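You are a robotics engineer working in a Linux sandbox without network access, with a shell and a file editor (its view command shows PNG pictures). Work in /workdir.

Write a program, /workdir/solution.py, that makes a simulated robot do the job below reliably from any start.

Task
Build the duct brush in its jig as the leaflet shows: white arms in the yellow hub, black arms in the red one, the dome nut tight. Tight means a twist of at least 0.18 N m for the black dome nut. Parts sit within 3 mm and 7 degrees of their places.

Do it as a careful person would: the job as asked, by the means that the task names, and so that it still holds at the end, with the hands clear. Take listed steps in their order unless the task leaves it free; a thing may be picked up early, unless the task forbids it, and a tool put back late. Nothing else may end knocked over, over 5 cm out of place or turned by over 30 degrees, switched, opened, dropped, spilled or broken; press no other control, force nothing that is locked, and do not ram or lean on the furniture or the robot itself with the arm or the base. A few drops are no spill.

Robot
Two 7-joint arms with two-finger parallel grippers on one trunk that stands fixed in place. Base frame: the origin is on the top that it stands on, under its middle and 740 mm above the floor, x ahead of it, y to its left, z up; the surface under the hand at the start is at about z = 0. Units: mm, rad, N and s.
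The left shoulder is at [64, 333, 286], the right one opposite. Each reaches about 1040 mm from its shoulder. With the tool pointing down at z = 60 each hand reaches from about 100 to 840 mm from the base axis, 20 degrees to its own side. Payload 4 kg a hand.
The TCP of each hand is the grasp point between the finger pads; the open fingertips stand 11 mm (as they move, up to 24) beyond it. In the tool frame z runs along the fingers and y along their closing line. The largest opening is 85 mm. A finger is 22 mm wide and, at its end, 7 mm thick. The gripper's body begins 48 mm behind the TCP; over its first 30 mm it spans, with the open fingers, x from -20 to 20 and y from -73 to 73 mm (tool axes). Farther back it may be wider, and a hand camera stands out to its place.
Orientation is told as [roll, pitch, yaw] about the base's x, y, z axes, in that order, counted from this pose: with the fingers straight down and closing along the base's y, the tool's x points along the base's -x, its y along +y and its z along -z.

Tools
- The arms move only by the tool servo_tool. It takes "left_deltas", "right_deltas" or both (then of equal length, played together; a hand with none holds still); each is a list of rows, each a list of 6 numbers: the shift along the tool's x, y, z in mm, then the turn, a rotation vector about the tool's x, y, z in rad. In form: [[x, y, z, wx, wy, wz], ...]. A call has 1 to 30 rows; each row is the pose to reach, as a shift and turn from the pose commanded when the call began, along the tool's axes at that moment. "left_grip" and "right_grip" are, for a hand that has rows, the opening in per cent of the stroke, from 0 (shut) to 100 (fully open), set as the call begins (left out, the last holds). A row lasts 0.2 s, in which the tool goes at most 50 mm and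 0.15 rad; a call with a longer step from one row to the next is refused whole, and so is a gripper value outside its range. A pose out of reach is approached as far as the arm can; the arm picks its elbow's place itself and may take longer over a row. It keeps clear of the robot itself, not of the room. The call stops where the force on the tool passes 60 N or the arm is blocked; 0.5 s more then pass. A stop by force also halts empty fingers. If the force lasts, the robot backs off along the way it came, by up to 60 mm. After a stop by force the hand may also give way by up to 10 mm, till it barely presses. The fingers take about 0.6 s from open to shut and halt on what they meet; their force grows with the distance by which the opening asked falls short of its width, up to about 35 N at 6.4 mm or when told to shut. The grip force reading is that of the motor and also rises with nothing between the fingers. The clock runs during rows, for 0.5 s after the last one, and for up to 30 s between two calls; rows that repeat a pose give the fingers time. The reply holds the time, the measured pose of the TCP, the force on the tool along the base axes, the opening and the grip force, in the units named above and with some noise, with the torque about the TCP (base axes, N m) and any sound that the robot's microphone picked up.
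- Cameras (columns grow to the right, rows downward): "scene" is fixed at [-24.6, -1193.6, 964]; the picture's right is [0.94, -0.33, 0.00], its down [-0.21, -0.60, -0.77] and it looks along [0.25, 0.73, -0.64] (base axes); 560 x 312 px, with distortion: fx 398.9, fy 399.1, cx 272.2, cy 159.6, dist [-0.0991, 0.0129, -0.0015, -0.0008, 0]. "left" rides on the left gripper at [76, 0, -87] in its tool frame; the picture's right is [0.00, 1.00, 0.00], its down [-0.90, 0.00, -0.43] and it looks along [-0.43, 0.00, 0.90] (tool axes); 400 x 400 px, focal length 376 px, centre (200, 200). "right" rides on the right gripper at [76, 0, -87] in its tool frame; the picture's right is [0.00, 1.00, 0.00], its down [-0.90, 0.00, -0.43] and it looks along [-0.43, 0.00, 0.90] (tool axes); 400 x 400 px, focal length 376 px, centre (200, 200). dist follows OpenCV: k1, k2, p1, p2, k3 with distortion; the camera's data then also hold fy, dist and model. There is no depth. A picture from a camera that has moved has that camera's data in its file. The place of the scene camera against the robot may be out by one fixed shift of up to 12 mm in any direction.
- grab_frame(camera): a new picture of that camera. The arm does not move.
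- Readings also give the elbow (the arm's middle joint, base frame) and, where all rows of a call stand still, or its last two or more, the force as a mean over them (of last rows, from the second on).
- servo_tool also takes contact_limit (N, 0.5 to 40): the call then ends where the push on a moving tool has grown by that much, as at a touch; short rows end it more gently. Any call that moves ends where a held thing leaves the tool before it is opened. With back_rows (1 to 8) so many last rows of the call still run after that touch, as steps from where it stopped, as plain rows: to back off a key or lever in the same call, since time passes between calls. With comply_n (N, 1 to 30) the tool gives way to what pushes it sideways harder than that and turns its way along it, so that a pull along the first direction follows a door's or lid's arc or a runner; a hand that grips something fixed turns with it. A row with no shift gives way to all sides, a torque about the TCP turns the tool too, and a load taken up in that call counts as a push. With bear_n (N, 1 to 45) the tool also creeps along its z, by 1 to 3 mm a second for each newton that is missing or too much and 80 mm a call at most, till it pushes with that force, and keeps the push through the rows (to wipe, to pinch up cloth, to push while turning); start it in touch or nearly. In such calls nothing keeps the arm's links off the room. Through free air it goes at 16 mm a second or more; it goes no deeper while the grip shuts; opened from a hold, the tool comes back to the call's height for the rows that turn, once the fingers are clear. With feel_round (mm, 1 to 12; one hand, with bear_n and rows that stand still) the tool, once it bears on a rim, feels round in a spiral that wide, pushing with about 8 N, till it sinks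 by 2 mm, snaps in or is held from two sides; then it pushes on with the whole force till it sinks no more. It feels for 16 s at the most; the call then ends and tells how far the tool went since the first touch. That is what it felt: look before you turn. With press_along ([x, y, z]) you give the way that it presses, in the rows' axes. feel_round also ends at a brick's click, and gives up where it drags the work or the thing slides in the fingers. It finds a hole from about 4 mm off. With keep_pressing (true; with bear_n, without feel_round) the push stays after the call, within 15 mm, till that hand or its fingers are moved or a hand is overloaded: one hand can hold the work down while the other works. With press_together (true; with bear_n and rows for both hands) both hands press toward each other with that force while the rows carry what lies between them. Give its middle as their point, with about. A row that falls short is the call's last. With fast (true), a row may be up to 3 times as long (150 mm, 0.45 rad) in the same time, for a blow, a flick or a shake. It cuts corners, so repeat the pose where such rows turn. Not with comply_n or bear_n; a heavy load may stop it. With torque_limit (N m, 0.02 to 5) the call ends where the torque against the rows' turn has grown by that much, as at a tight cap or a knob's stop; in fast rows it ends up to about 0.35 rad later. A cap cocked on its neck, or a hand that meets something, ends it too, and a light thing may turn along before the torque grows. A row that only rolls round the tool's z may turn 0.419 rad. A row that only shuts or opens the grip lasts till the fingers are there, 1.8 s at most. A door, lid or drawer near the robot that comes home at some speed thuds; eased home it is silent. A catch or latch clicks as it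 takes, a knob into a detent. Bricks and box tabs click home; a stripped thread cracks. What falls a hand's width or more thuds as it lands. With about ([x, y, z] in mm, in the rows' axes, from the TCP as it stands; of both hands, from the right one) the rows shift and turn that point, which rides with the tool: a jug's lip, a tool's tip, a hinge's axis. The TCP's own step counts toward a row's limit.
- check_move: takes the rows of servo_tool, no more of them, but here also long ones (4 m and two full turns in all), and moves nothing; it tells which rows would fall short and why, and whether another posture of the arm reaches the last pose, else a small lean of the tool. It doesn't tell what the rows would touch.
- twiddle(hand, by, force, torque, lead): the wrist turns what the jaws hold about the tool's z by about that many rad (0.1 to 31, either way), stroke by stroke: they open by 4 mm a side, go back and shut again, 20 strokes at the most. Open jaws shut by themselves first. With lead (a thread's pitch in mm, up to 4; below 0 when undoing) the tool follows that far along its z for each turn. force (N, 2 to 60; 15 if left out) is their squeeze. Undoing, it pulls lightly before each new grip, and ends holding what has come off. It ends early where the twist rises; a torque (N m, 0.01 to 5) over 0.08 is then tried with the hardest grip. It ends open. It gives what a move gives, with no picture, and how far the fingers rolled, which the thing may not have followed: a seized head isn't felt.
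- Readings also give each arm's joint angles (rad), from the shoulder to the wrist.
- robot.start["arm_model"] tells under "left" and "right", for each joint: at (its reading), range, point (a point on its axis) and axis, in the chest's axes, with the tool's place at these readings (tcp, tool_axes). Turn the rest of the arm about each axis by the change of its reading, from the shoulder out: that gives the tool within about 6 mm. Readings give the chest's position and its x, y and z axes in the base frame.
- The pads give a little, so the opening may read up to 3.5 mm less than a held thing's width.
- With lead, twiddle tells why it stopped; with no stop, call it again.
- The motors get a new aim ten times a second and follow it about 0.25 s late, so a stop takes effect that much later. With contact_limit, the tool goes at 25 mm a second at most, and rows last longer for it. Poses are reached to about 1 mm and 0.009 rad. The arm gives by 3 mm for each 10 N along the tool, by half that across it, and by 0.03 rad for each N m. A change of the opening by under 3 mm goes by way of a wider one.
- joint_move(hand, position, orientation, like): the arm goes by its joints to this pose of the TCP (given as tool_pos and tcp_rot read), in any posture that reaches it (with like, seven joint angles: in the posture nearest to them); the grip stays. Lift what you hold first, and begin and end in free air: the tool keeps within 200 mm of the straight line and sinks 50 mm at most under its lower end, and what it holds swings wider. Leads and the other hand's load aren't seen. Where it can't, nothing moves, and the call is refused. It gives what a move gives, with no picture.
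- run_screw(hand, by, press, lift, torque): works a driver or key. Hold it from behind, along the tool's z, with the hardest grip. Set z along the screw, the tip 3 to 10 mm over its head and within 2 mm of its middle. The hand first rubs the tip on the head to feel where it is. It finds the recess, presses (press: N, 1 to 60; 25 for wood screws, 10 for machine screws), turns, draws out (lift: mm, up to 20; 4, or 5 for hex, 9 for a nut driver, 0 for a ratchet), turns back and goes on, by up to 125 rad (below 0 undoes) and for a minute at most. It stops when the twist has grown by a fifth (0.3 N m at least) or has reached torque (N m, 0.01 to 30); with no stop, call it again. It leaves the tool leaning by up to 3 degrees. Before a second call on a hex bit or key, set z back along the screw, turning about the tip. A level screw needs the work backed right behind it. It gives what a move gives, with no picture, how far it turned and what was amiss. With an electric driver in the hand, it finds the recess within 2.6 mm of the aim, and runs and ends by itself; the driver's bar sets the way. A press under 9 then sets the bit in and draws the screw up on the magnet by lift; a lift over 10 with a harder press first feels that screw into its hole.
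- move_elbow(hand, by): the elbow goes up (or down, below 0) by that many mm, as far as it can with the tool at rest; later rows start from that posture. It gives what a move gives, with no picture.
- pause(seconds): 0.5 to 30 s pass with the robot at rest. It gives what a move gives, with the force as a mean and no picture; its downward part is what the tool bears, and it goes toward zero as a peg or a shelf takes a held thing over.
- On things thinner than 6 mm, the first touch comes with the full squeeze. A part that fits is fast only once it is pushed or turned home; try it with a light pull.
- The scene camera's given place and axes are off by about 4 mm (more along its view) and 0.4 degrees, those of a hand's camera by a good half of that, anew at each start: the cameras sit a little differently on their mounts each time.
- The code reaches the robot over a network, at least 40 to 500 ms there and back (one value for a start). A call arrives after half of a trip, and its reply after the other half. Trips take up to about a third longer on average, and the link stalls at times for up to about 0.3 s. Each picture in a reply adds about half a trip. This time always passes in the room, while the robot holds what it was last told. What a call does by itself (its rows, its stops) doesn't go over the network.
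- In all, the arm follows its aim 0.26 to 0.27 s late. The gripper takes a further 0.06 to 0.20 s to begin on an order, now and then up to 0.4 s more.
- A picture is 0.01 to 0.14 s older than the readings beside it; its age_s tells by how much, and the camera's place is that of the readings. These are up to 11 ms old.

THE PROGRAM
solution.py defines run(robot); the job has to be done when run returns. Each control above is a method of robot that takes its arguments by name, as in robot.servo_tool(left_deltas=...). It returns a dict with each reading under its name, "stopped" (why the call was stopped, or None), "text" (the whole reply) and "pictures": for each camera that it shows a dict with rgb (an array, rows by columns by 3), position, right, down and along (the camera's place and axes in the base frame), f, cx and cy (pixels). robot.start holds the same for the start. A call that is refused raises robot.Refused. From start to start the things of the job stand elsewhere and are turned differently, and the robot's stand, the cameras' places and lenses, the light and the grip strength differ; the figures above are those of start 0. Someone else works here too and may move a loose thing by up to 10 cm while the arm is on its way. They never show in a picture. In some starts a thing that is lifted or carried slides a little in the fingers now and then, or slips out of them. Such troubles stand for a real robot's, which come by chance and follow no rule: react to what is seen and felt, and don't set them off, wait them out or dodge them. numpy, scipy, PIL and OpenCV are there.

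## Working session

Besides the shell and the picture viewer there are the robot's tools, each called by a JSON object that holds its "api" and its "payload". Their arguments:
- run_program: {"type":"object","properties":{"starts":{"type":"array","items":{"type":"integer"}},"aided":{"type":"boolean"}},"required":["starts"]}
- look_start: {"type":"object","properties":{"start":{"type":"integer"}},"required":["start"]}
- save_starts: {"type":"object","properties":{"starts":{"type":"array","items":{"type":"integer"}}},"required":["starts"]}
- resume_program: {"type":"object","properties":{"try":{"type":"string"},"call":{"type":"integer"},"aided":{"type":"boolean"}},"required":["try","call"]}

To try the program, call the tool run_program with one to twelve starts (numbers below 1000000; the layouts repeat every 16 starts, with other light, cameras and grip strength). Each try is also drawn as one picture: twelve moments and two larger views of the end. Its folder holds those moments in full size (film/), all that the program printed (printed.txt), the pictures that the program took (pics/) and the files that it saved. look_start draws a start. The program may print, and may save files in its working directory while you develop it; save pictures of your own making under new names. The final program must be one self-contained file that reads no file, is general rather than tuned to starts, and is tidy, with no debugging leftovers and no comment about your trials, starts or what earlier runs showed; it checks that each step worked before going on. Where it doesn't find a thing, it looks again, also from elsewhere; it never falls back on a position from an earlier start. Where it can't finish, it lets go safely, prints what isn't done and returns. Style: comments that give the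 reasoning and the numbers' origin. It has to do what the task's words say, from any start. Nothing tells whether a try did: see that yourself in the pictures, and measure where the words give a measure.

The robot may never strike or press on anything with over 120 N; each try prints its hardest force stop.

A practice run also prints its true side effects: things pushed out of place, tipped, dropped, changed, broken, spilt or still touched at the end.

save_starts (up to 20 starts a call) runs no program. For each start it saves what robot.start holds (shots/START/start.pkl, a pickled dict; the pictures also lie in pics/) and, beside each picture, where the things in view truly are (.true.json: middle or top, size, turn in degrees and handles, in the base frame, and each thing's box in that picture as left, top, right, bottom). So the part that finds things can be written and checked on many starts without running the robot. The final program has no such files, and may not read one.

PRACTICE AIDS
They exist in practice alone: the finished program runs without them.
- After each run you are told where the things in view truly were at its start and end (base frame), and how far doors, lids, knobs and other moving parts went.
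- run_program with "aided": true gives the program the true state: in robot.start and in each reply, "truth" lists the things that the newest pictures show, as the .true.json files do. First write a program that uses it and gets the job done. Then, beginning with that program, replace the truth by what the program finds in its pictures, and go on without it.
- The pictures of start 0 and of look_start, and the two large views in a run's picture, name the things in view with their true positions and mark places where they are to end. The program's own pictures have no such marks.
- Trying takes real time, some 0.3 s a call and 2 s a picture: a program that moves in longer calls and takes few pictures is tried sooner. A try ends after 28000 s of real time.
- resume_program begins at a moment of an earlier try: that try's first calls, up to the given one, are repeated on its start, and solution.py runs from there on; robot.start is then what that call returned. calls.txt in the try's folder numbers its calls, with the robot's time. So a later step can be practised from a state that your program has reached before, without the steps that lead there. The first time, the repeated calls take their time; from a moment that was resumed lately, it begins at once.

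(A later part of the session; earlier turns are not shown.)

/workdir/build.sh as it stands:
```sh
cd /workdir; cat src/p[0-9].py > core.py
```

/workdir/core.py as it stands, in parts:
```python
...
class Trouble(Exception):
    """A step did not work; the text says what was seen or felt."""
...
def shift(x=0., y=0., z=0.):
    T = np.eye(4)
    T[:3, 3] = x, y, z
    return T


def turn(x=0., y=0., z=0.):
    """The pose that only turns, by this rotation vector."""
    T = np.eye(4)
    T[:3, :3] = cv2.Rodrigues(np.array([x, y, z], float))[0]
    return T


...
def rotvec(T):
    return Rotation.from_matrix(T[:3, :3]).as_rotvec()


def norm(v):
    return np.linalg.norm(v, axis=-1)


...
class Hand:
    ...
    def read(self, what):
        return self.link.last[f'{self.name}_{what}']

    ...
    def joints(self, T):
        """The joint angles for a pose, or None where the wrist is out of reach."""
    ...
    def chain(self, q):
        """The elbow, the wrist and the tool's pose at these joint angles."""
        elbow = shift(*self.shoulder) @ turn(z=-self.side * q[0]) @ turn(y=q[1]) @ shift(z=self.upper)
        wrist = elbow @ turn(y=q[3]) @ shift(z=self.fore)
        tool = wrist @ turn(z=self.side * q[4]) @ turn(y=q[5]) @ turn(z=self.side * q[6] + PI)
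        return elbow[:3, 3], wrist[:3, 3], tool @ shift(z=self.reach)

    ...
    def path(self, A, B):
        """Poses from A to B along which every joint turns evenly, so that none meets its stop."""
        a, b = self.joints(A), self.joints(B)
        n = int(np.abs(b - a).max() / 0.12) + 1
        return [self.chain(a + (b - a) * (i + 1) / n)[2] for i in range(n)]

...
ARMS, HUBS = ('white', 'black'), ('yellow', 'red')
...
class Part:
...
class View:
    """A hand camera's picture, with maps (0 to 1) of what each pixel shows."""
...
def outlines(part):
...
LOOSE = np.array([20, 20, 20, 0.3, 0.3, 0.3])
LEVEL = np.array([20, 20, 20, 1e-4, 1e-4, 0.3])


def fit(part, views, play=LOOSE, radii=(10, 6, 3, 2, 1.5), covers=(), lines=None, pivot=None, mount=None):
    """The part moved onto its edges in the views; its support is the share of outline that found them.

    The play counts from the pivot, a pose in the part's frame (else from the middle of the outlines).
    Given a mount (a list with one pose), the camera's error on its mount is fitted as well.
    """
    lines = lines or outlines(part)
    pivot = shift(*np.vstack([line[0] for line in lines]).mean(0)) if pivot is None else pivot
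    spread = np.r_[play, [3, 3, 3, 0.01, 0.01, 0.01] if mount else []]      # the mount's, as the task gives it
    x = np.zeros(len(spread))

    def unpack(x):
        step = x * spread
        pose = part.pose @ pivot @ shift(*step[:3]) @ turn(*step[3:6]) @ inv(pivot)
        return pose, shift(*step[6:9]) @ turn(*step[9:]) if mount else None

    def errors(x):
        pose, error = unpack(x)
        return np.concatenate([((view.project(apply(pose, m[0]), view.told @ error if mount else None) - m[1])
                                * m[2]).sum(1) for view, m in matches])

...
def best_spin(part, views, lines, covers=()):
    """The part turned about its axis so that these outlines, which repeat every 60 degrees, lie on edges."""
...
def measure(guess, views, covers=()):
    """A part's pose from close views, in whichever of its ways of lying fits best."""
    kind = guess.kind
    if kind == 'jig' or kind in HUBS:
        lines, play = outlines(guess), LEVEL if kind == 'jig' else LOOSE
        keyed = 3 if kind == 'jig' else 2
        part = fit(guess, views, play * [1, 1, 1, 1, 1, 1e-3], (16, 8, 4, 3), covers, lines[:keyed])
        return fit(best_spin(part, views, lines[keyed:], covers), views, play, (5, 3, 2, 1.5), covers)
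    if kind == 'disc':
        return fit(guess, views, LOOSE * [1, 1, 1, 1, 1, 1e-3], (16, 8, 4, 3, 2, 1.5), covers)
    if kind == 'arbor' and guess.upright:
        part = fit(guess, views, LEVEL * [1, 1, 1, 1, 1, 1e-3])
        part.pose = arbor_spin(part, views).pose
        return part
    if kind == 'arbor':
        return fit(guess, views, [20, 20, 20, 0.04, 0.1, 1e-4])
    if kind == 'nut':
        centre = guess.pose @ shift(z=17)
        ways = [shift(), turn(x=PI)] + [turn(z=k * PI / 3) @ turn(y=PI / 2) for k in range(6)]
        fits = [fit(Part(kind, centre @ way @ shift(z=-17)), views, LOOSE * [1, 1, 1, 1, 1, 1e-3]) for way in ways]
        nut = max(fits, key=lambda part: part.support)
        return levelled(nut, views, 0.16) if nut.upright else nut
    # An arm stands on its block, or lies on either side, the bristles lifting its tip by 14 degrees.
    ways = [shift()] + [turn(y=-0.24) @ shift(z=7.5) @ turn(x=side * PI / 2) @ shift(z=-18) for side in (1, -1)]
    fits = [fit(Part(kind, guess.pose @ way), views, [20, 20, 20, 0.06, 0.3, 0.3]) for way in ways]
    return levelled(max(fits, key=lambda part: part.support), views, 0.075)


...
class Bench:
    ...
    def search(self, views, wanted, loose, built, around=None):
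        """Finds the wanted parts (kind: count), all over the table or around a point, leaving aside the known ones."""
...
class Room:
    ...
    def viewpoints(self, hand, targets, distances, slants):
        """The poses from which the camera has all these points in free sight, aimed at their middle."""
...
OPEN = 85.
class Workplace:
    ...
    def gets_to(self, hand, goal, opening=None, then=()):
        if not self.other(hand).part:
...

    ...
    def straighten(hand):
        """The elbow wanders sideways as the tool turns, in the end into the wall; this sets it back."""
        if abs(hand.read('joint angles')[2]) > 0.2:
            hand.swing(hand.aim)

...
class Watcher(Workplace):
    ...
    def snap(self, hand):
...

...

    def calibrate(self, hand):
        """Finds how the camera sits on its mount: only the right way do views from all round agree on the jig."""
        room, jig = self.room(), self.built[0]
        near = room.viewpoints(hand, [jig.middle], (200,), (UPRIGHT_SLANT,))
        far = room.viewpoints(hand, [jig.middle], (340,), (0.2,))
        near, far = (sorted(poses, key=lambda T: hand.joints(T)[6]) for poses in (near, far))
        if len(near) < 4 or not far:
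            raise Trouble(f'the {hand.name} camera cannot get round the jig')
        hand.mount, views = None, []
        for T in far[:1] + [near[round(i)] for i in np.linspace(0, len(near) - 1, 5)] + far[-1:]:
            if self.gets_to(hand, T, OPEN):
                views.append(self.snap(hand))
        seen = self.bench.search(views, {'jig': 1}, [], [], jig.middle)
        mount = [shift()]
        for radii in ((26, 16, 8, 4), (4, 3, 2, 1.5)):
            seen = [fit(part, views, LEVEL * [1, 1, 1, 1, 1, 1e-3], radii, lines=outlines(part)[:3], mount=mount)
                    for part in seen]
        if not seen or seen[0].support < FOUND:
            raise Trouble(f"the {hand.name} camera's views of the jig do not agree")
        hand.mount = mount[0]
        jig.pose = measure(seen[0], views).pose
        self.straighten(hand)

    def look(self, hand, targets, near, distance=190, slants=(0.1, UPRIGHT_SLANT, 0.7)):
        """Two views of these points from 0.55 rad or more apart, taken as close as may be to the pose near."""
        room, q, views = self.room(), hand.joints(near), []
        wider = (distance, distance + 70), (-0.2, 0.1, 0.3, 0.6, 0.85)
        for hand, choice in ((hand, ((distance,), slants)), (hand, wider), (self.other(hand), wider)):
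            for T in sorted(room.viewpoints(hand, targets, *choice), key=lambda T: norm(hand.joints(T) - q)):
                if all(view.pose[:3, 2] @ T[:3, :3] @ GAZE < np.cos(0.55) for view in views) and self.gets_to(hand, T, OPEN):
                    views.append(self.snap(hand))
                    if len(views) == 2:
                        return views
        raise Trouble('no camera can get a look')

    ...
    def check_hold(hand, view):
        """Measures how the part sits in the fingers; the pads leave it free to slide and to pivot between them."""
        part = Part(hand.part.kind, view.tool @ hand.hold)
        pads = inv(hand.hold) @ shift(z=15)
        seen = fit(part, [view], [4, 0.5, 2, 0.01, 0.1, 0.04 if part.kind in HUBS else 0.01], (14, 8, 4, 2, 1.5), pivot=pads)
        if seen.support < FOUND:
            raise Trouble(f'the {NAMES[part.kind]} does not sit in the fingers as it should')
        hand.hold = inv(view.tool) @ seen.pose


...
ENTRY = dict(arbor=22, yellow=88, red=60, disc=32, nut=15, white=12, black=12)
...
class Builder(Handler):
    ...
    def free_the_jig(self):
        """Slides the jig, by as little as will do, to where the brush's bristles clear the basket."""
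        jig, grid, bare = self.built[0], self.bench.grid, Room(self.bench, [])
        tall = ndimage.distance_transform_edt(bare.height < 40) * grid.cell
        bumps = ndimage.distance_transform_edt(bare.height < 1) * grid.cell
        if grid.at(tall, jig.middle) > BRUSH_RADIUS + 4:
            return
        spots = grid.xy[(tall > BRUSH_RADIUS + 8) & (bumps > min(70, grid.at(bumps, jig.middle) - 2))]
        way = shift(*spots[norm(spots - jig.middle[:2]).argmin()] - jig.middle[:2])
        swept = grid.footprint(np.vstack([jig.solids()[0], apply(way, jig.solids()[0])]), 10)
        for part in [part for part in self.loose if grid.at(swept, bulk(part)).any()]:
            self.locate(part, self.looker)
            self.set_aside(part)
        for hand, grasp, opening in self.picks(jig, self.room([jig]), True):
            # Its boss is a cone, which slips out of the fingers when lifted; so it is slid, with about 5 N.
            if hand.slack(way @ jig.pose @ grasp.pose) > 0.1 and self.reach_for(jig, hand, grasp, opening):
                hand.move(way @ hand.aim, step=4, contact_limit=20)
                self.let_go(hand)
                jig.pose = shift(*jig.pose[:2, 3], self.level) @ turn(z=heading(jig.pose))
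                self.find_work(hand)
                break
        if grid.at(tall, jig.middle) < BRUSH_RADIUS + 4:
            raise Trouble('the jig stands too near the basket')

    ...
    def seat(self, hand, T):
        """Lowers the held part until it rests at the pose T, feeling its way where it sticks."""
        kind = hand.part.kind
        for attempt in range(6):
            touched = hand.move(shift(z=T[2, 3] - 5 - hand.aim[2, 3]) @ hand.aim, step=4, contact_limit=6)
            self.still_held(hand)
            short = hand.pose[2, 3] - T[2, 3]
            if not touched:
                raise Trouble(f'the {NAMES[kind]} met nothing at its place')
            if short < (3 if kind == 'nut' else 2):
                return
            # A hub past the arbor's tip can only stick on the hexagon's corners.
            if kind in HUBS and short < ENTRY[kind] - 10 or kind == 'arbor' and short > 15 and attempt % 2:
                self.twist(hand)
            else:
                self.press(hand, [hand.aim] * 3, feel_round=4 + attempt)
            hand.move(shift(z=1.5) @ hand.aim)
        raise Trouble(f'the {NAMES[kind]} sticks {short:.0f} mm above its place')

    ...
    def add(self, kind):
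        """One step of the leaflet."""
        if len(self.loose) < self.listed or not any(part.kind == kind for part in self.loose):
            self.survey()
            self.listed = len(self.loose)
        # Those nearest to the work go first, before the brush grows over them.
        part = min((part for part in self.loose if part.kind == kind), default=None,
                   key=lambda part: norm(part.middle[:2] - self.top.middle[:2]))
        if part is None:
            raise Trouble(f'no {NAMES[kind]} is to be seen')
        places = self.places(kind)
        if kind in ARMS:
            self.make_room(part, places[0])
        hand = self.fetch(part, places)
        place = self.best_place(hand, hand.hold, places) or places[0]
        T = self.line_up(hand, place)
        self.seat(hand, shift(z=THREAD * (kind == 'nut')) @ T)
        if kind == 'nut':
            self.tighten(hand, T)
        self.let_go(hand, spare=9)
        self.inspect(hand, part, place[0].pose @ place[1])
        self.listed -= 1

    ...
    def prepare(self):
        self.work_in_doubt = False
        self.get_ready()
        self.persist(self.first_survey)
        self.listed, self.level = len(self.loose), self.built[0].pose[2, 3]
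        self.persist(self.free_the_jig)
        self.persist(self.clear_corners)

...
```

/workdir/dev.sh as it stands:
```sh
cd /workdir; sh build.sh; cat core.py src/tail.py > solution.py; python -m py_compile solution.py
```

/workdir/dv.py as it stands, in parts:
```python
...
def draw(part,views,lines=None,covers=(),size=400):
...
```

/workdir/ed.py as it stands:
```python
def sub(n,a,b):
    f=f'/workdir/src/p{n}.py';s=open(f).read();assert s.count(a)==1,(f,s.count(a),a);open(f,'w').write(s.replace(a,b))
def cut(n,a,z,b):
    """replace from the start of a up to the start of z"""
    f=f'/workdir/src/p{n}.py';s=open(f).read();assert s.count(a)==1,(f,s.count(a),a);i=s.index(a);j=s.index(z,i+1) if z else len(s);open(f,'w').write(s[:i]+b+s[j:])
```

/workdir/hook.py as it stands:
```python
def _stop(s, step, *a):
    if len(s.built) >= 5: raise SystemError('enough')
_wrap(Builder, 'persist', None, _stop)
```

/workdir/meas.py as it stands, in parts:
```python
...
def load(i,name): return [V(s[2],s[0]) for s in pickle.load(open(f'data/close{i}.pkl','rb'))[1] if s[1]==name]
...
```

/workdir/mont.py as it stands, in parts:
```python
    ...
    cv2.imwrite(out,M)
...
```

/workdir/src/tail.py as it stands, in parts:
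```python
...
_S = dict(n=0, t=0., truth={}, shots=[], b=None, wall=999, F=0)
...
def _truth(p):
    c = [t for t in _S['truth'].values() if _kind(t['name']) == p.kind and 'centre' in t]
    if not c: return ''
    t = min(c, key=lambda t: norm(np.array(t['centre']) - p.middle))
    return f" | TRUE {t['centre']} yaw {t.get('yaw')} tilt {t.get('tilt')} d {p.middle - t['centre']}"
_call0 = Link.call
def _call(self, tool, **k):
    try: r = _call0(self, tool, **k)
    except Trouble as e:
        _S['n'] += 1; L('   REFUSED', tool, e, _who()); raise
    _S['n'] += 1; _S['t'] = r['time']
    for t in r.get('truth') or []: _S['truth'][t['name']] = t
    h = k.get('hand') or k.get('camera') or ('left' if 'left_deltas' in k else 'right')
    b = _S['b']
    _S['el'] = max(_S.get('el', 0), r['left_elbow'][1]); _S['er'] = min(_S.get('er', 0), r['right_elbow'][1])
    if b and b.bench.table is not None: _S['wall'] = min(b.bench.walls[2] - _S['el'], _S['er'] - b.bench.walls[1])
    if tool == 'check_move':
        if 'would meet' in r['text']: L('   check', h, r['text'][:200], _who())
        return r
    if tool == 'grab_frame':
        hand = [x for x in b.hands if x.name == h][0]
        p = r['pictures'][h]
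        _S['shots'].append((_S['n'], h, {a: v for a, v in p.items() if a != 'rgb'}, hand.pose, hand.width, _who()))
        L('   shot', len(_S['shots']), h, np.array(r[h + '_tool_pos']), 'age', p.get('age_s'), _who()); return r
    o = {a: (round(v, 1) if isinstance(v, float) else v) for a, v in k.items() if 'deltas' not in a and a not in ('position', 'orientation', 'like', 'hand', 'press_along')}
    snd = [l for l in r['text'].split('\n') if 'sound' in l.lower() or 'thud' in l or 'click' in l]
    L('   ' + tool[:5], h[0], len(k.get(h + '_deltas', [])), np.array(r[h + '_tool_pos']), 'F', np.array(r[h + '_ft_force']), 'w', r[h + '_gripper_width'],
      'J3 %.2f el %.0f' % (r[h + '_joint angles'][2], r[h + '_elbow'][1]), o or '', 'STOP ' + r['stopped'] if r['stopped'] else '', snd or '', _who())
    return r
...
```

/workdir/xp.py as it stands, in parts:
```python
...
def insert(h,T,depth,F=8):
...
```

```bash
cd /workdir && ls runs/015_start2/pics | head -12; ls runs/015_start2/pics | wc -l; grep -n grab runs/015_start2/calls.txt | head -3; python - <<'E'
import json,glob,pickle,numpy as np
for i in range(16):
    f=sorted(glob.glob(f'shots/{i}/pics/*scene.true.json'))[0];t=json.load(open(f));t=t if isinstance(t,list) else t.get('things',t)
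    print(i,[(x['centre'],x['size']) for x in t if 'jig' in x['name']])
M=pickle.load(open('data/mounts.pkl','rb'));np.set_printoptions(precision=2,suppress=True);print(M[2],M[3])
E
cat > rp.py <<'E'
"""replay helpers"""
from dv import *
from PIL import Image
class Run:
    def __init__(s,name):
        s.name=name;s.st=pickle.load(open(f'/workdir/runs/{name}/state.pkl','rb'));s.shots=s.st['shots']
        S=s.st['states'];hs=S[max(S)][0] if S else None
        if hs:s.cast={'left':hs[0]['cast'],'right':hs[1]['cast']};s.mount={'left':hs[0]['mount'],'right':hs[1]['mount']}
    def view(s,k,mount='own'):
        n,h,meta,pose,w,who=s.shots[k-1]
        p=dict(meta,rgb=np.array(Image.open(f'/workdir/runs/{s.name}/pics/{k:03d}_{h}.png').convert('RGB')))
        return View(p,pose,w,s.cast[h],s.mount[h] if isinstance(mount,str) else mount)
    def which(s,who,hand=None):return [k+1 for k,x in enumerate(s.shots) if who in x[5] and hand in(None,x[1])]
E
```

```text
000_left.json
000_left.png
000_right.json
000_right.png
000_scene.json
000_scene.png
008_left.json
008_left.png
012_left.json
012_left.png
016_left.json
016_left.png
126
6:6 22.7 s grab_frame
9:9 26.6 s grab_frame
12:12 31.9 s grab_frame
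0 [([253.0, -107.0, 21.0], [130.0, 130.0, 42.0])]
1 [([355.0, 24.0, 21.0], [130.0, 130.0, 42.0])]
2 [([261.0, -118.0, 21.0], [130.0, 130.0, 42.0])]
3 [([356.0, -160.0, 21.0], [130.0, 130.0, 42.0])]
4 [([396.0, -178.0, 21.0], [130.0, 130.0, 42.0])]
5 [([379.0, 144.0, 21.0], [130.0, 130.0, 42.0])]
6 [([280.0, 34.0, 21.0], [130.0, 130.0, 42.0])]
7 [([407.0, 24.0, 21.0], [130.0, 130.0, 42.0])]
8 [([424.0, -109.0, 21.0], [130.0, 130.0, 42.0])]
9 [([356.0, 40.0, 21.0], [130.0, 130.0, 42.0])]
10 [([397.0, 39.0, 21.0], [130.0, 130.0, 42.0])]
11 [([288.0, 13.0, 21.0], [130.0, 130.0, 42.0])]
12 [([356.0, -160.0, 21.0], [130.0, 130.0, 42.0])]
13 [([329.0, -201.0, 21.0], [130.0, 130.0, 42.0])]
14 [([376.0, 171.0, 21.0], [130.0, 130.0, 42.0])]
15 [([409.0, -122.0, 21.0], [130.0, 130.0, 42.0])]Traceback (most recent call last):
  File "<stdin>", line 5, in <module>
KeyError: 2
```

```bash
cd /workdir && python - <<'E'
s=open('rp.py').read()
s=s.replace("from PIL import Image","from PIL import Image\nimport glob,os")
s=s.replace("        S=s.st['states']","        s.files=sorted([f for f in glob.glob(f'/workdir/runs/{name}/pics/*.png') if not os.path.basename(f).startswith('000_')],key=lambda f:int(os.path.basename(f).split('_')[0]))[-len(s.shots):]\n        S=s.st['states']")
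s=s.replace("f'/workdir/runs/{s.name}/pics/{k:03d}_{h}.png'","s.files[k-1]")
open('rp.py','w').write(s)
E
cat > v/cal.py <<'E'
import sys; sys.path.insert(0,'/workdir')
from rp import *
import core
for name,true in (('015_start2',(261,-118)),('015_start3',(356,-160))):
  R=Run(name)
  for h in('left','right'):
    ks=R.which('calibrate',h)
    for tag,zp,sel in (('free',20,[0,1,2]),('z0',1e-3,[0,1,2]),('z0 top only',1e-3,[1,2]),('free top only',20,[1,2]),('free base rim',20,[1])):
        views=[R.view(k,None) for k in ks];mount=[shift()]
        p=Part('jig',shift(*true))
        for radii in ((26,16,8,4),(4,3,2,1.5),(2,1.5)):
            L=outlines(p)
            p=fit(p,views,np.array([20,20,zp,1e-4,1e-4,1e-4]),radii,lines=[L[i] for i in ([0,1,2] if radii[0]>10 else sel)],mount=mount)
        print(name,h,tag,p.pose[:3,3]-[*true,0],'%.2f'%p.support,mount[0][:3,3],np.degrees(rotvec(mount[0])))
    if h=='left':
        cv2.imwrite(f'v/o_{name}.png',np.hstack(draw(p,[views[0],views[1],views[3]],L[:3],size=520)))
E
python v/cal.py
```

```text
015_start2 left free [-1.16  0.41 -2.33] 0.82 [-0.37 -0.47  2.61] [-0.43 -0.06 -0.18]
015_start2 left z0 [-1.16  0.37 -0.  ] 0.80 [-0.34  1.13  0.45] [-0.25 -0.06 -0.16]
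015_start2 left z0 top only [-1.13  0.44 -0.  ] 0.84 [-0.54  1.37  1.78] [-0.18 -0.02 -0.13]
015_start2 left free top only [-1.13  0.44 -1.03] 0.84 [-0.52  0.68  2.76] [-0.26 -0.02 -0.1 ]
015_start2 left free base rim [-1.05  0.48  0.86] 0.88 [-0.52  3.64  0.85] [ 0.17 -0.03 -0.04]
015_start2 right free [ 0.67 -0.61 -2.29] 0.82 [-1.58  0.35  0.03] [-0.23 -0.01 -0.05]
015_start2 right z0 [ 0.67 -0.61 -0.  ] 0.83 [-1.59  1.94 -2.1 ] [-0.05 -0.   -0.02]
015_start2 right z0 top only [ 0.76 -0.61 -0.  ] 0.85 [-1.56  2.14 -0.72] [-0.01 -0.01  0.03]
015_start2 right free top only [ 0.74 -0.61 -2.22] 0.84 [-1.58  0.63  1.37] [-0.17 -0.01  0.07]
015_start2 right free base rim [ 0.95 -0.6   0.07] 0.87 [-1.47  3.31 -0.76] [ 0.19 -0.03  0.03]
015_start3 left free [ 0.39 -0.87 -4.76] 0.82 [-0.97 -3.88  2.43] [-0.32 -0.33 -0.06]
015_start3 left z0 [ 0.32 -1.   -0.  ] 0.80 [-0.95 -0.53 -1.9 ] [ 0.06 -0.35  0.12]
015_start3 left z0 top only [ 0.34 -0.95 -0.  ] 0.84 [-1.16 -0.16 -0.35] [ 0.16 -0.31 -0.17]
015_start3 left free top only [ 0.34 -0.94 -2.09] 0.82 [-1.12 -1.49  1.76] [ 0.01 -0.32 -0.11]
015_start3 left free base rim [ 0.5  -0.79 -0.76] 0.86 [-1.25  1.34 -0.02] [ 0.44 -0.26  0.11]
015_start3 right free [-0.22  1.11 -3.85] 0.84 [ 2.24 -2.47  2.14] [-0.24 -0.03 -0.19]
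015_start3 right z0 [-0.24  1.07 -0.  ] 0.84 [ 2.22  0.25 -1.41] [ 0.07 -0.03 -0.25]
015_start3 right z0 top only [-0.22  1.03 -0.  ] 0.82 [2.06 0.72 0.07] [0.18 0.   0.15]
015_start3 right free top only [-0.24  1.01 -1.33] 0.83 [ 2.08 -0.14  1.34] [ 0.09 -0.    0.17]
015_start3 right free base rim [-0.12  1.09 -0.57] 0.87 [1.99 2.09 0.2 ] [ 0.42  0.02 -0.04]
```

View /workdir/v/o_015_start3.png

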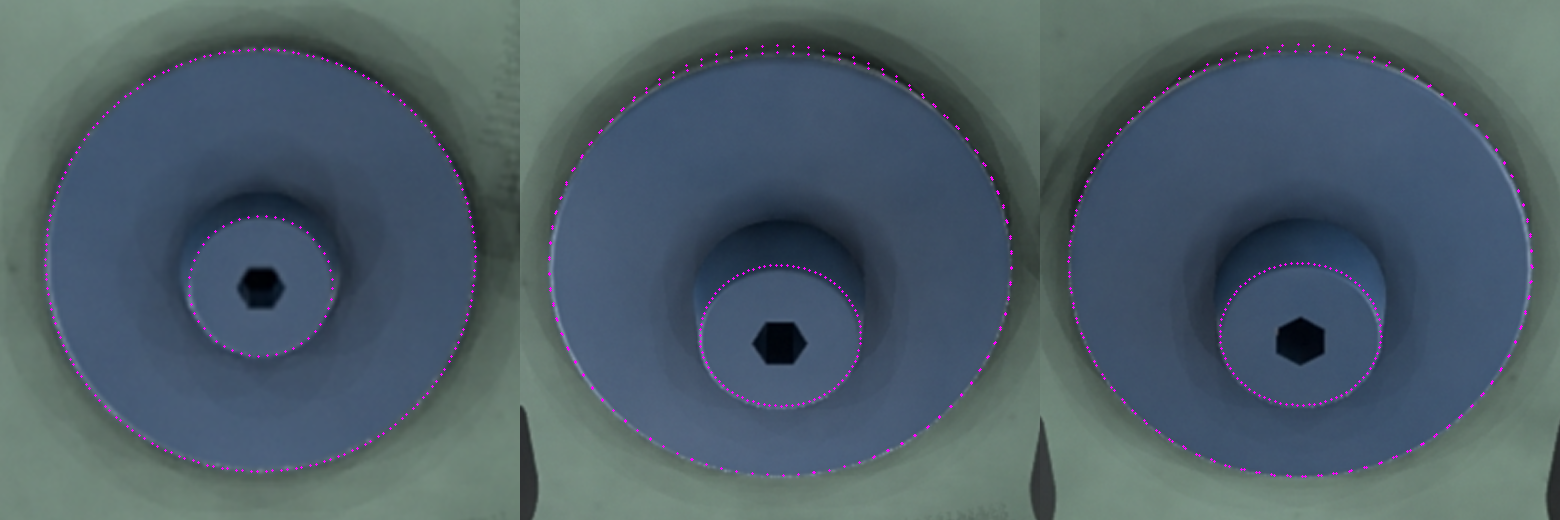

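```bash
cd /workdir && python - <<'E'
from ed import *
cut(5,"    def calibrate(self, hand):","    def look(self, hand",'''    def calibrate(self, hand):
        """Finds how the camera sits on its mount: only the right way do views of the jig's socket agree.

        They are taken from all round, near and far, and show the socket in different parts of the picture.
        """
        room, jig = self.room(), self.built[0]
        hand.mount, views = None, []
        for k, distance in enumerate((330, 170, 170, 170, 330, 170, 170, 170, 330)):
            target = shift(*jig.pose[:2, 3], 42) @ turn(z=2.7 * k) @ shift(x=0.25 * distance)
            poses = room.viewpoints(hand, [target[:3, 3]], (distance,), (0.3,))
            if poses and self.gets_to(hand, min(poses, key=lambda T: abs(hand.joints(T)[6] - 0.55 * (k - 4))), OPEN):
                views.append(self.snap(hand))
        seen = self.bench.search(views, {'jig': 1}, [], [], jig.middle)
        if len(views) < 6 or not seen:
            raise Trouble(f'the {hand.name} camera did not get round the jig')
        seen, mount, lines = seen[0], [shift()], outlines(jig)
        seen = fit(seen, views, ON_TABLE * [1, 1, 1, 1, 1, 1e-3], (26, 16, 8, 4), lines=lines[:3], mount=mount)
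        seen = fit(best_spin(seen, views, lines[3:]), views, ON_TABLE, (5, 3, 2, 1.5), lines=lines[3:], mount=mount)
        if seen.support < 0.7:
            raise Trouble(f"the {hand.name} camera's views of the jig do not agree")
        hand.mount, jig.pose = mount[0], seen.pose
        self.straighten(hand)

''')
sub(3,"LEVEL = np.array([20, 20, 20, 1e-4, 1e-4, 0.3])\n","LEVEL = np.array([20, 20, 20, 1e-4, 1e-4, 0.3])\nON_TABLE = np.array([20, 20, 0.5, 1e-4, 1e-4, 0.3])\n")
sub(3,"LEVEL if kind == 'jig' else LOOSE","ON_TABLE if kind == 'jig' else LOOSE")
sub(3,"    x = np.zeros(len(spread))\n","""    x = np.zeros(len(spread))
    if mount:
        x[6:] = np.r_[mount[0][:3, 3], rotvec(mount[0])] / spread[6:]
""")
sub(5,"""        if abs(hand.read('joint angles')[2]) > 0.2:
""","""        q = hand.joints(hand.aim)
        if norm(hand.read('elbow') - hand.chain(q)[0]) > 50 or abs(hand.read('joint angles')[2]) > 0.6:
""")
s=open('src/tail.py').read()
s=s.replace("""    for t in r.get('truth') or []: _S['truth'][t['name']] = t
""","""    if tool == 'grab_frame' and r.get('truth'): _S['truth'] = dict(enumerate((r['truth'] + list(_S['truth'].values()))[:48]))
""")
s=s.replace("""    t = min(c, key=lambda t: norm(np.array(t['centre']) - p.middle))
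""","""    t = next((t for t in c if norm(np.array(t['centre']) - p.middle) < 25), c[0])
""")
s=s.replace("""f" | TRUE {t['centre']} yaw {t.get('yaw')} tilt {t.get('tilt')} d {p.middle - t['centre']}\"""","""f" | TRUE yaw {t.get('yaw')} tilt {t.get('tilt')} d {p.middle - t['centre']}\"""")
open('src/tail.py','w').write(s)
E
sh dev.sh; cat > v/h.py <<'E'
import sys; sys.path.insert(0,'/workdir')
from rp import *
R=Run('015_start2');out=[]
for k in R.which('line_up'):
    v=R.view(k);out.append(np.uint8(np.clip(v.rgb[...,::-1]*130,0,255)))
cv2.imwrite('v/o.png',np.hstack(out))
E
python v/h.py
```

```text
(no output)
```

View /workdir/v/o.png

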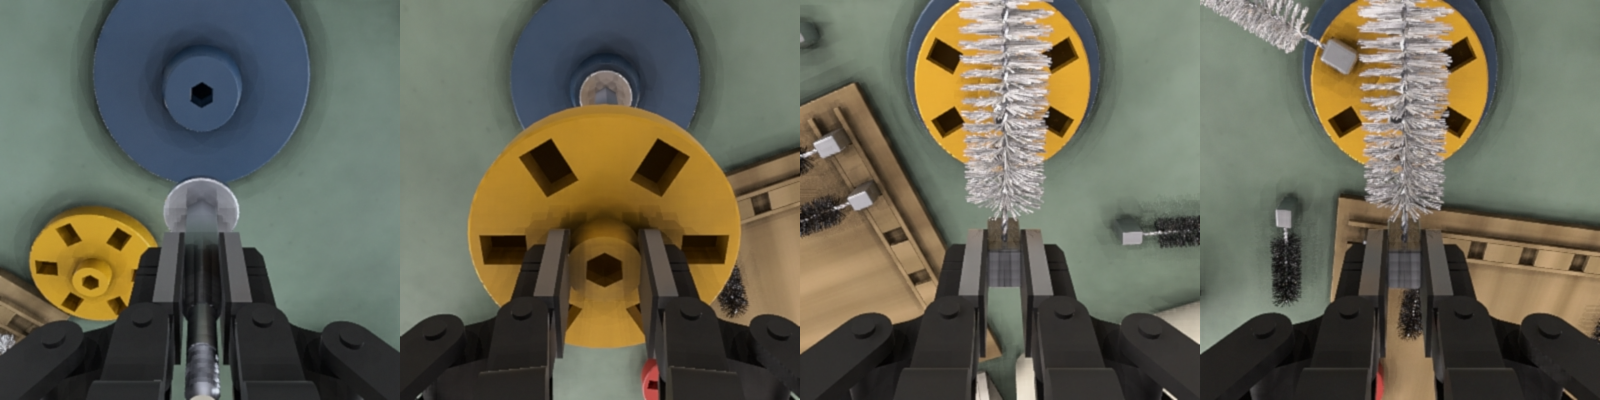

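```bash
cd /workdir && python - <<'E'
from ed import *
sub(5,"""        seen = fit(part, [view], [4, 0.5, 2, 0.01, 0.1, 0.04 if part.kind in HUBS else 0.01], (14, 8, 4, 2, 1.5), pivot=pads)
""","""        # Ragged bristles tell little about an arm's pitch.
        play = [4, 0.5, 2, 0.01, 0.006 if part.kind in ARMS else 0.1, 0.04 if part.kind in HUBS else 0.006]
        seen = fit(part, [view], play, (14, 8, 4, 2, 1.5), pivot=pads)
""")
sub(7,"            if short < (3 if kind == 'nut' else 2):\n","""            # Once it is halfway in, only its seat can stop it.
            if short < min(ENTRY[kind] / 2, 3.5 if kind == 'nut' else 9):
""")
sub(7,"jig.pose = shift(*jig.pose[:2, 3], self.level) @","jig.pose = shift(*jig.pose[:2, 3]) @")
sub(7,"self.listed, self.level = len(self.loose), self.built[0].pose[2, 3]","self.listed = len(self.loose)")
E
rm hook.py; sh dev.sh
```

```text
(no output)
```

{"api": "run_program", "payload": {"starts": [1,2,4,6,8,13], "aided": true}}

```text
start 1: the program ran to its end; ended at 1280 s after 568 calls; force stops 0; side effects: db arm is still touched; picture: runs/016_start1/film.png
truly, at the start (base frame, mm): round jig middle [355.0, 24.0, 21.0], turned -60.0 degrees; hexagon arbor middle [596.0, 284.0, 58.0], turned 51.0 degrees; yellow hub middle [284.0, 393.0, 23.0], turned -90.0 degrees; white brush arm middle [471.0, 291.0, 24.0], turned -11.0 degrees; white brush arm middle [173.0, 341.0, 15.0], turned -130.0 degrees; white brush arm middle [164.0, 210.0, 15.0], turned 92.0 degrees; white brush arm middle [544.0, 394.0, 17.0], turned -11.0 degrees; white brush arm middle [396.0, 370.0, 24.0], turned -12.0 degrees; white brush arm middle [266.0, 166.0, 16.0], turned 177.0 degrees; red hub middle [284.0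, -313.0, 23.0], turned -90.0 degrees; black brush arm middle [256.0, -185.0, 24.0], turned -90.0 degrees; black brush arm middle [203.0, -2.0, 15.0], turned -89.0 degrees; black brush arm middle [344.0, -185.0, 24.0], turned -90.0 degrees; black brush arm middle [161.0, -176.0, 15.0], turned -150.0 degrees; black brush arm middle [432.0, -185.0, 24.0], turned -90.0 degrees; black brush arm middle [479.0, -219.0, 24.0], turned -101.0 degrees
truly, at the end (base frame, mm): round jig middle [355.0, 24.0, 21.0], turned -60.0 degrees; hexagon arbor middle [355.0, 24.0, 77.0], turned -2.0 degrees; yellow hub middle [355.0, 24.0, 61.0], turned -125.0 degrees; white brush arm middle [321.0, 92.0, 66.0], turned 118.0 degrees; white brush arm middle [388.0, -45.0, 66.0], turned -65.0 degrees; white brush arm middle [398.0, 86.0, 66.0], turned 55.0 degrees; white brush arm middle [280.0, 31.0, 66.0], turned 174.0 degrees; white brush arm middle [312.0, -39.0, 66.0], turned -124.0 degrees; red hub middle [355.0, 24.0, 90.0], turned -62.0 degrees; black brush arm middle [256.0, -185.0, 24.0], turned -90.0 degrees; black brush arm middle [350.0, 25.0, 166.0], turned 28.0 degrees; black brush arm middle [340.0, -221.0, 24.0], turned 30.0 degrees; black brush arm middle [161.0, -176.0, 15.0], turned -150.0 degrees; black brush arm middle [479.0, -219.0, 24.0], turned -101.0 degrees; black dome nut middle [253.0, 512.0, 17.0], turned 79.0 degrees; black arm board middle [366.0, -240.0, 7.0], turned -90.0 degrees
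Trying again: the white arm does not sit in the fingers as it should.
Trying again: the white arm does not sit in the fingers as it should.
Trying again: the black arm does not sit in the fingers as it should.
Trying again: the black arm does not sit in the fingers as it should.
Trying again: the black arm does not sit in the fingers as it should.
Trying again: the black arm does not sit in the fingers as it should.
Trying again: the black arm does not sit in the fingers as it should.
Trying again: the black arm does not sit in the fingers as it should.
Not done (six tries did not get past this): black arm, black arm, black arm, black arm, black arm, black arm, cover disc, dome nut
time 1280 calls 568 shots 135 cpu 72 elbow-wall 208

start 2: the program ran to its end; ended at 1276 s after 654 calls; force stops 0; side effects: none; picture: runs/016_start2/film.png
truly, at the start (base frame, mm): round jig middle [261.0, -118.0, 21.0], turned 98.0 degrees; hexagon arbor middle [579.0, 320.0, 58.0], turned -56.0 degrees; yellow hub middle [236.0, 38.0, 14.0], turned 94.0 degrees; white brush arm middle [263.0, 153.0, 24.0], turned 46.0 degrees; white brush arm middle [288.0, 283.0, 24.0], turned 145.0 degrees; white brush arm middle [441.0, -149.0, 15.0], turned 105.0 degrees; white brush arm middle [429.0, 70.0, 15.0], turned 22.0 degrees; white brush arm middle [401.0, 190.0, 24.0], turned 42.0 degrees; white brush arm middle [569.0, 160.0, 15.0], turned -49.0 degrees; red hub middle [238.0, -415.0, 23.0], turned -178.0 degrees; black brush arm middle [256.0, -285.0, 24.0], turned -90.0 degrees; black brush arm middle [300.0, -285.0, 24.0], turned -90.0 degrees; black brush arm middle [188.0, -272.0, 15.0], turned -88.0 degrees; black brush arm middle [370.0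, -256.0, 24.0], turned -82.0 degrees; black brush arm middle [422.0, -29.0, 15.0], turned 72.0 degrees; black brush arm middle [476.0, -285.0, 24.0], turned -90.0 degrees
truly, at the end (base frame, mm): hexagon arbor middle [261.0, -118.0, 77.0], turned -82.0 degrees; yellow hub middle [261.0, -118.0, 61.0], turned 98.0 degrees; white brush arm middle [251.0, -43.0, 66.0], turned 97.0 degrees; white brush arm middle [321.0, -72.0, 66.0], turned 38.0 degrees; white brush arm middle [331.0, -146.0, 66.0], turned -21.0 degrees; white brush arm middle [191.0, -89.0, 66.0], turned 158.0 degrees; white brush arm middle [271.0, -194.0, 66.0], turned -82.0 degrees; red hub middle [238.0, -415.0, 23.0], turned -178.0 degrees; black brush arm middle [358.0, 40.0, 15.0], turned -180.0 degrees; black brush arm middle [339.0, -322.0, 24.0], turned -120.0 degrees; black brush arm middle [188.0, -272.0, 15.0], turned -88.0 degrees; black brush arm middle [640.0, 178.0, 15.0], turned -60.0 degrees; black brush arm middle [441.0, 1.0, 15.0], turned 60.0 degrees; black brush arm middle [476.0, -285.0, 24.0], turned -90.0 degrees; grey cover disc middle [435.0, -458.0, 18.0], turned 149.0 degrees; black dome nut middle [162.0, 165.0, 17.0], turned 98.0 degrees
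Trying again: the yellow hub no longer lies under the hand.
Trying again: the white arm does not sit in its place.
Trying again: the white arm is not where it was.
Trying again: no white arm is to be seen.
Trying again: no white arm is to be seen.
Trying again: no white arm is to be seen.
Trying again: the white arm is not where it was.
Not done (six tries did not get past this): white arm, red hub, black arm, black arm, black arm, black arm, black arm, black arm, cover disc, dome nut
time 1276 calls 654 shots 184 cpu 95 elbow-wall 62

start 4: the program ran to its end; ended at 1749 s after 693 calls; force stops 0; side effects: none; picture: runs/016_start4/film.png
truly, at the start (base frame, mm): round jig middle [396.0, -178.0, 21.0], turned -88.0 degrees; hexagon arbor middle [538.0, 317.0, 11.0], turned 153.0 degrees; yellow hub middle [312.0, 110.0, 23.0], turned -175.0 degrees; white brush arm middle [344.0, 318.0, 15.0], turned 126.0 degrees; white brush arm middle [188.0, 93.0, 17.0], turned -180.0 degrees; white brush arm middle [127.0, 12.0, 15.0], turned -160.0 degrees; white brush arm middle [411.0, 145.0, 24.0], turned 94.0 degrees; white brush arm middle [566.0, 127.0, 16.0], turned -15.0 degrees; white brush arm middle [218.0, -56.0, 15.0], turned -82.0 degrees; red hub middle [303.0, -559.0, 23.0], turned -72.0 degrees; black brush arm middle [300.0, -385.0, 24.0], turned -90.0 degrees; black brush arm middle [344.0, -385.0, 24.0], turned -90.0 degrees; black brush arm middle [187.0, -398.0, 15.0], turned -120.0 degrees; black brush arm middle [334.0, -286.0, 15.0], turned 15.0 degrees; black brush arm middle [442.0, -328.0, 24.0], turned 76.0 degrees; grey cover disc middle [426.0, -513.0, 18.0], turned -90.0 degrees
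truly, at the end (base frame, mm): round jig middle [385.0, -178.0, 21.0], turned -87.0 degrees; hexagon arbor middle [385.0, -178.0, 77.0], turned 151.0 degrees; yellow hub middle [385.0, -178.0, 61.0], turned 151.0 degrees; white brush arm middle [389.0, -254.0, 66.0], turned -86.0 degrees; white brush arm middle [319.0, -141.0, 66.0], turned 151.0 degrees; white brush arm middle [383.0, -102.0, 66.0], turned 91.0 degrees; white brush arm middle [452.0, -214.0, 66.0], turned -29.0 degrees; white brush arm middle [321.0, -217.0, 66.0], turned -149.0 degrees; white brush arm middle [450.0, -138.0, 66.0], turned 31.0 degrees; red hub middle [385.0, -178.0, 90.0], turned -29.0 degrees; black brush arm middle [422.0, -111.0, 94.0], turned 62.0 degrees; black brush arm middle [425.0, -242.0, 94.0], turned -58.0 degrees; black brush arm middle [349.0, -244.0, 94.0], turned -119.0 degrees; black brush arm middle [346.0, -113.0, 94.0], turned 122.0 degrees; black brush arm middle [461.0, -176.0, 94.0], turned 1.0 degrees; black brush arm middle [310.0, -179.0, 94.0], turned -179.0 degrees
Trying again: the fingers shut to 38 mm on the jig.
Trying again: the jig stands too near the basket.
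Trying again: the jig stands too near the basket.
Trying again: the fingers met something 4 mm short of the black arm.
Trying again: the black arm does not sit in the fingers as it should.
The brush is built and its nut is tight.
time 1749 calls 693 shots 165 cpu 73 elbow-wall 68

start 6: the program ran to its end; ended at 1142 s after 514 calls; force stops 0; side effects: none; picture: runs/016_start6/film.png
truly, at the start (base frame, mm): round jig middle [280.0, 34.0, 21.0], turned 130.0 degrees; hexagon arbor middle [130.0, 264.0, 58.0], turned 44.0 degrees; yellow hub middle [223.0, 435.0, 23.0], turned 20.0 degrees; white brush arm middle [381.0, 338.0, 24.0], turned 5.0 degrees; white brush arm middle [132.0, 184.0, 15.0], turned 177.0 degrees; white brush arm middle [443.0, 46.0, 15.0], turned -25.0 degrees; white brush arm middle [577.0, 269.0, 15.0], turned 72.0 degrees; white brush arm middle [584.0, 373.0, 15.0], turned -16.0 degrees; white brush arm middle [476.0, 474.0, 24.0], turned 73.0 degrees; red hub middle [284.0, -313.0, 23.0], turned -90.0 degrees; black brush arm middle [300.0, -185.0, 24.0], turned -90.0 degrees; black brush arm middle [392.0, -166.0, 24.0], turned 0.0 degrees; black brush arm middle [373.0, 162.0, 15.0], turned 3.0 degrees; black brush arm middle [169.0, -344.0, 15.0], turned -137.0 degrees; black brush arm middle [441.0, -212.0, 24.0], turned -174.0 degrees; grey cover disc middle [419.0, -324.0, 18.0], turned 111.0 degrees
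truly, at the end (base frame, mm): round jig middle [280.0, 34.0, 21.0], turned 130.0 degrees; white brush arm middle [333.0, -20.0, 66.0], turned -46.0 degrees; white brush arm middle [207.0, 16.0, 66.0], turned -166.0 degrees; white brush arm middle [353.0, 53.0, 66.0], turned 14.0 degrees; red hub middle [284.0, -313.0, 23.0], turned -90.0 degrees; black brush arm middle [300.0, -185.0, 24.0], turned -90.0 degrees; black brush arm middle [392.0, -166.0, 24.0], turned 0.0 degrees; black brush arm middle [339.0, 280.0, 24.0], turned 0.0 degrees; black brush arm middle [169.0, -344.0, 15.0], turned -137.0 degrees; black brush arm middle [441.0, -212.0, 24.0], turned -174.0 degrees; grey cover disc middle [419.0, -324.0, 18.0], turned 111.0 degrees; black dome nut middle [387.0, 505.0, 17.0], turned 67.0 degrees; white arm board middle [359.0, 328.0, 14.0], turned -88.0 degrees
Trying again: the white arm no longer lies under the hand.
Trying again: the white arm does not sit in its place.
Trying again: the white arm is not where it was.
Trying again: no white arm is to be seen.
Trying again: the right hand has no clear way up.
Trying again: the right hand has no clear way up.
Trying again: the right hand has no clear way up.
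Not done (six tries did not get past this): white arm, red hub, black arm, black arm, black arm, black arm, black arm, black arm, cover disc, dome nut
time 1141 calls 514 shots 135 cpu 71 elbow-wall 196

start 8: the program ran to its end; ended at 1318 s after 597 calls; force stops 0; side effects: none; picture: runs/016_start8/film.png
truly, at the start (base frame, mm): round jig middle [424.0, -109.0, 21.0], turned 168.0 degrees; hexagon arbor middle [216.0, 176.0, 58.0], turned -153.0 degrees; yellow hub middle [318.0, 320.0, 23.0], turned 113.0 degrees; white brush arm middle [158.0, 265.0, 15.0], turned 140.0 degrees; white brush arm middle [456.0, 397.0, 15.0], turned 141.0 degrees; white brush arm middle [208.0, 58.0, 15.0], turned 127.0 degrees; white brush arm middle [555.0, 304.0, 15.0], turned 14.0 degrees; white brush arm middle [353.0, 211.0, 24.0], turned 2.0 degrees; white brush arm middle [351.0, 137.0, 24.0], turned -56.0 degrees; red hub middle [314.0, -405.0, 23.0], turned 89.0 degrees; black brush arm middle [321.0, -259.0, 24.0], turned 169.0 degrees; black brush arm middle [286.0, -199.0, 15.0], turned -6.0 degrees; black brush arm middle [239.0, -97.0, 15.0], turned 124.0 degrees; black brush arm middle [204.0, -403.0, 15.0], turned -91.0 degrees; black brush arm middle [287.0, -512.0, 15.0], turned -153.0 degrees; black brush arm middle [476.0, -285.0, 24.0], turned -90.0 degrees
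truly, at the end (base frame, mm): round jig middle [385.0, -109.0, 21.0], turned 171.0 degrees; hexagon arbor middle [385.0, -109.0, 77.0], turned 171.0 degrees; yellow hub middle [385.0, -109.0, 61.0], turned 51.0 degrees; white brush arm middle [432.0, -49.0, 66.0], turned 53.0 degrees; white brush arm middle [337.0, -168.0, 66.0], turned -130.0 degrees; white brush arm middle [461.0, -120.0, 66.0], turned -9.0 degrees; white brush arm middle [310.0, -98.0, 66.0], turned 172.0 degrees; white brush arm middle [359.0, -38.0, 66.0], turned 110.0 degrees; white brush arm middle [414.0, -180.0, 66.0], turned -68.0 degrees; red hub middle [314.0, -405.0, 23.0], turned 89.0 degrees; black brush arm middle [321.0, -259.0, 24.0], turned 169.0 degrees; black brush arm middle [301.0, -321.0, 24.0], turned 0.0 degrees; black brush arm middle [202.0, -96.0, 15.0], turned 60.0 degrees; black brush arm middle [204.0, -403.0, 15.0], turned -91.0 degrees; black brush arm middle [287.0, -512.0, 15.0], turned -153.0 degrees; black brush arm middle [476.0, -285.0, 24.0], turned -90.0 degrees
Trying again: the fingers shut to 38 mm on the jig.
Trying again: the jig stands too near the basket.
Trying again: the right hand was stopped: stopped in row 14 (right hand): the held thing left the tool; the commanded pose is now the measured one.
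Trying again: the white arm does not sit in its place.
Trying again: the white arm is not where it was.
Trying again: no white arm is to be seen.
Trying again: no white arm is to be seen.
Trying again: no white arm is to be seen.
Trying again: the right hand has no clear way up.
Not done (six tries did not get past this): white arm, red hub, black arm, black arm, black arm, black arm, black arm, black arm, cover disc, dome nut
time 1318 calls 597 shots 175 cpu 84 elbow-wall 57

start 13: the program ran to its end; ended at 206 s after 103 calls; force stops 0; side effects: none; picture: runs/016_start13/film.png
truly, at the start (base frame, mm): round jig middle [329.0, -201.0, 21.0], turned 50.0 degrees; hexagon arbor middle [500.0, 66.0, 67.0], turned 175.0 degrees; yellow hub middle [337.0, 274.0, 20.0], turned 147.0 degrees; white brush arm middle [196.0, 143.0, 15.0], turned -77.0 degrees; white brush arm middle [144.0, -11.0, 15.0], turned -178.0 degrees; white brush arm middle [502.0, 289.0, 17.0], turned 79.0 degrees; white brush arm middle [493.0, 164.0, 24.0], turned -67.0 degrees; white brush arm middle [458.0, -91.0, 15.0], turned -82.0 degrees; white brush arm middle [577.0, 110.0, 15.0], turned 59.0 degrees; red hub middle [289.0, -563.0, 23.0], turned -8.0 degrees; black brush arm middle [256.0, -385.0, 24.0], turned -90.0 degrees; black brush arm middle [300.0, -385.0, 24.0], turned -90.0 degrees; black brush arm middle [192.0, -499.0, 15.0], turned -107.0 degrees; black brush arm middle [195.0, -286.0, 15.0], turned 92.0 degrees; black brush arm middle [364.0, -370.0, 24.0], turned 124.0 degrees; black brush arm middle [475.0, -373.0, 24.0], turned 117.0 degrees
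truly, at the end (base frame, mm): round jig middle [329.0, -201.0, 21.0], turned 50.0 degrees; hexagon arbor middle [500.0, 66.0, 67.0], turned 175.0 degrees; yellow hub middle [337.0, 274.0, 20.0], turned 147.0 degrees; white brush arm middle [196.0, 143.0, 15.0], turned -77.0 degrees; white brush arm middle [144.0, -11.0, 15.0], turned -178.0 degrees; white brush arm middle [502.0, 289.0, 17.0], turned 79.0 degrees; white brush arm middle [493.0, 164.0, 24.0], turned -67.0 degrees; white brush arm middle [458.0, -91.0, 15.0], turned -82.0 degrees; white brush arm middle [577.0, 110.0, 15.0], turned 59.0 degrees; red hub middle [289.0, -563.0, 23.0], turned -8.0 degrees; black brush arm middle [256.0, -385.0, 24.0], turned -90.0 degrees; black brush arm middle [300.0, -385.0, 24.0], turned -90.0 degrees; black brush arm middle [192.0, -499.0, 15.0], turned -107.0 degrees; black brush arm middle [195.0, -286.0, 15.0], turned 92.0 degrees; black brush arm middle [364.0, -370.0, 24.0], turned 124.0 degrees; black brush arm middle [475.0, -373.0, 24.0], turned 117.0 degrees
Trying again: the left hand was stopped: stopped in row 7 (left hand): the arm was blocked (upper arm on something outside); the commanded pose is now the measured one.
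Trying again: the left hand was stopped: stopped in row 4 (left hand): the arm was blocked (upper arm on something outside); the commanded pose is now the measured one.
Trying again: the left hand was stopped: stopped in row 4 (left hand): the arm was blocked (upper arm on something outside); the commanded pose is now the measured one.
Trying again: the left hand was stopped: stopped in row 4 (left hand): the arm was blocked (upper arm on something outside); the commanded pose is now the measured one.
Trying again: the left hand was stopped: stopped in row 4 (left hand): the arm was blocked (upper arm on something outside); the commanded pose is now the measured one.
Trying again: the left hand was stopped: stopped in row 4 (left hand): the arm was blocked (upper arm on something outside); the commanded pose is now the measured one.
Not done (six tries did not get past this): arbor, yellow hub, white arm, white arm, white arm, white arm, white arm, white arm, red hub, black arm, black arm, black arm, black arm, black arm, black arm, cover disc, dome nut
time 205 calls 103 shots 32 cpu 26 elbow-wall 65
```

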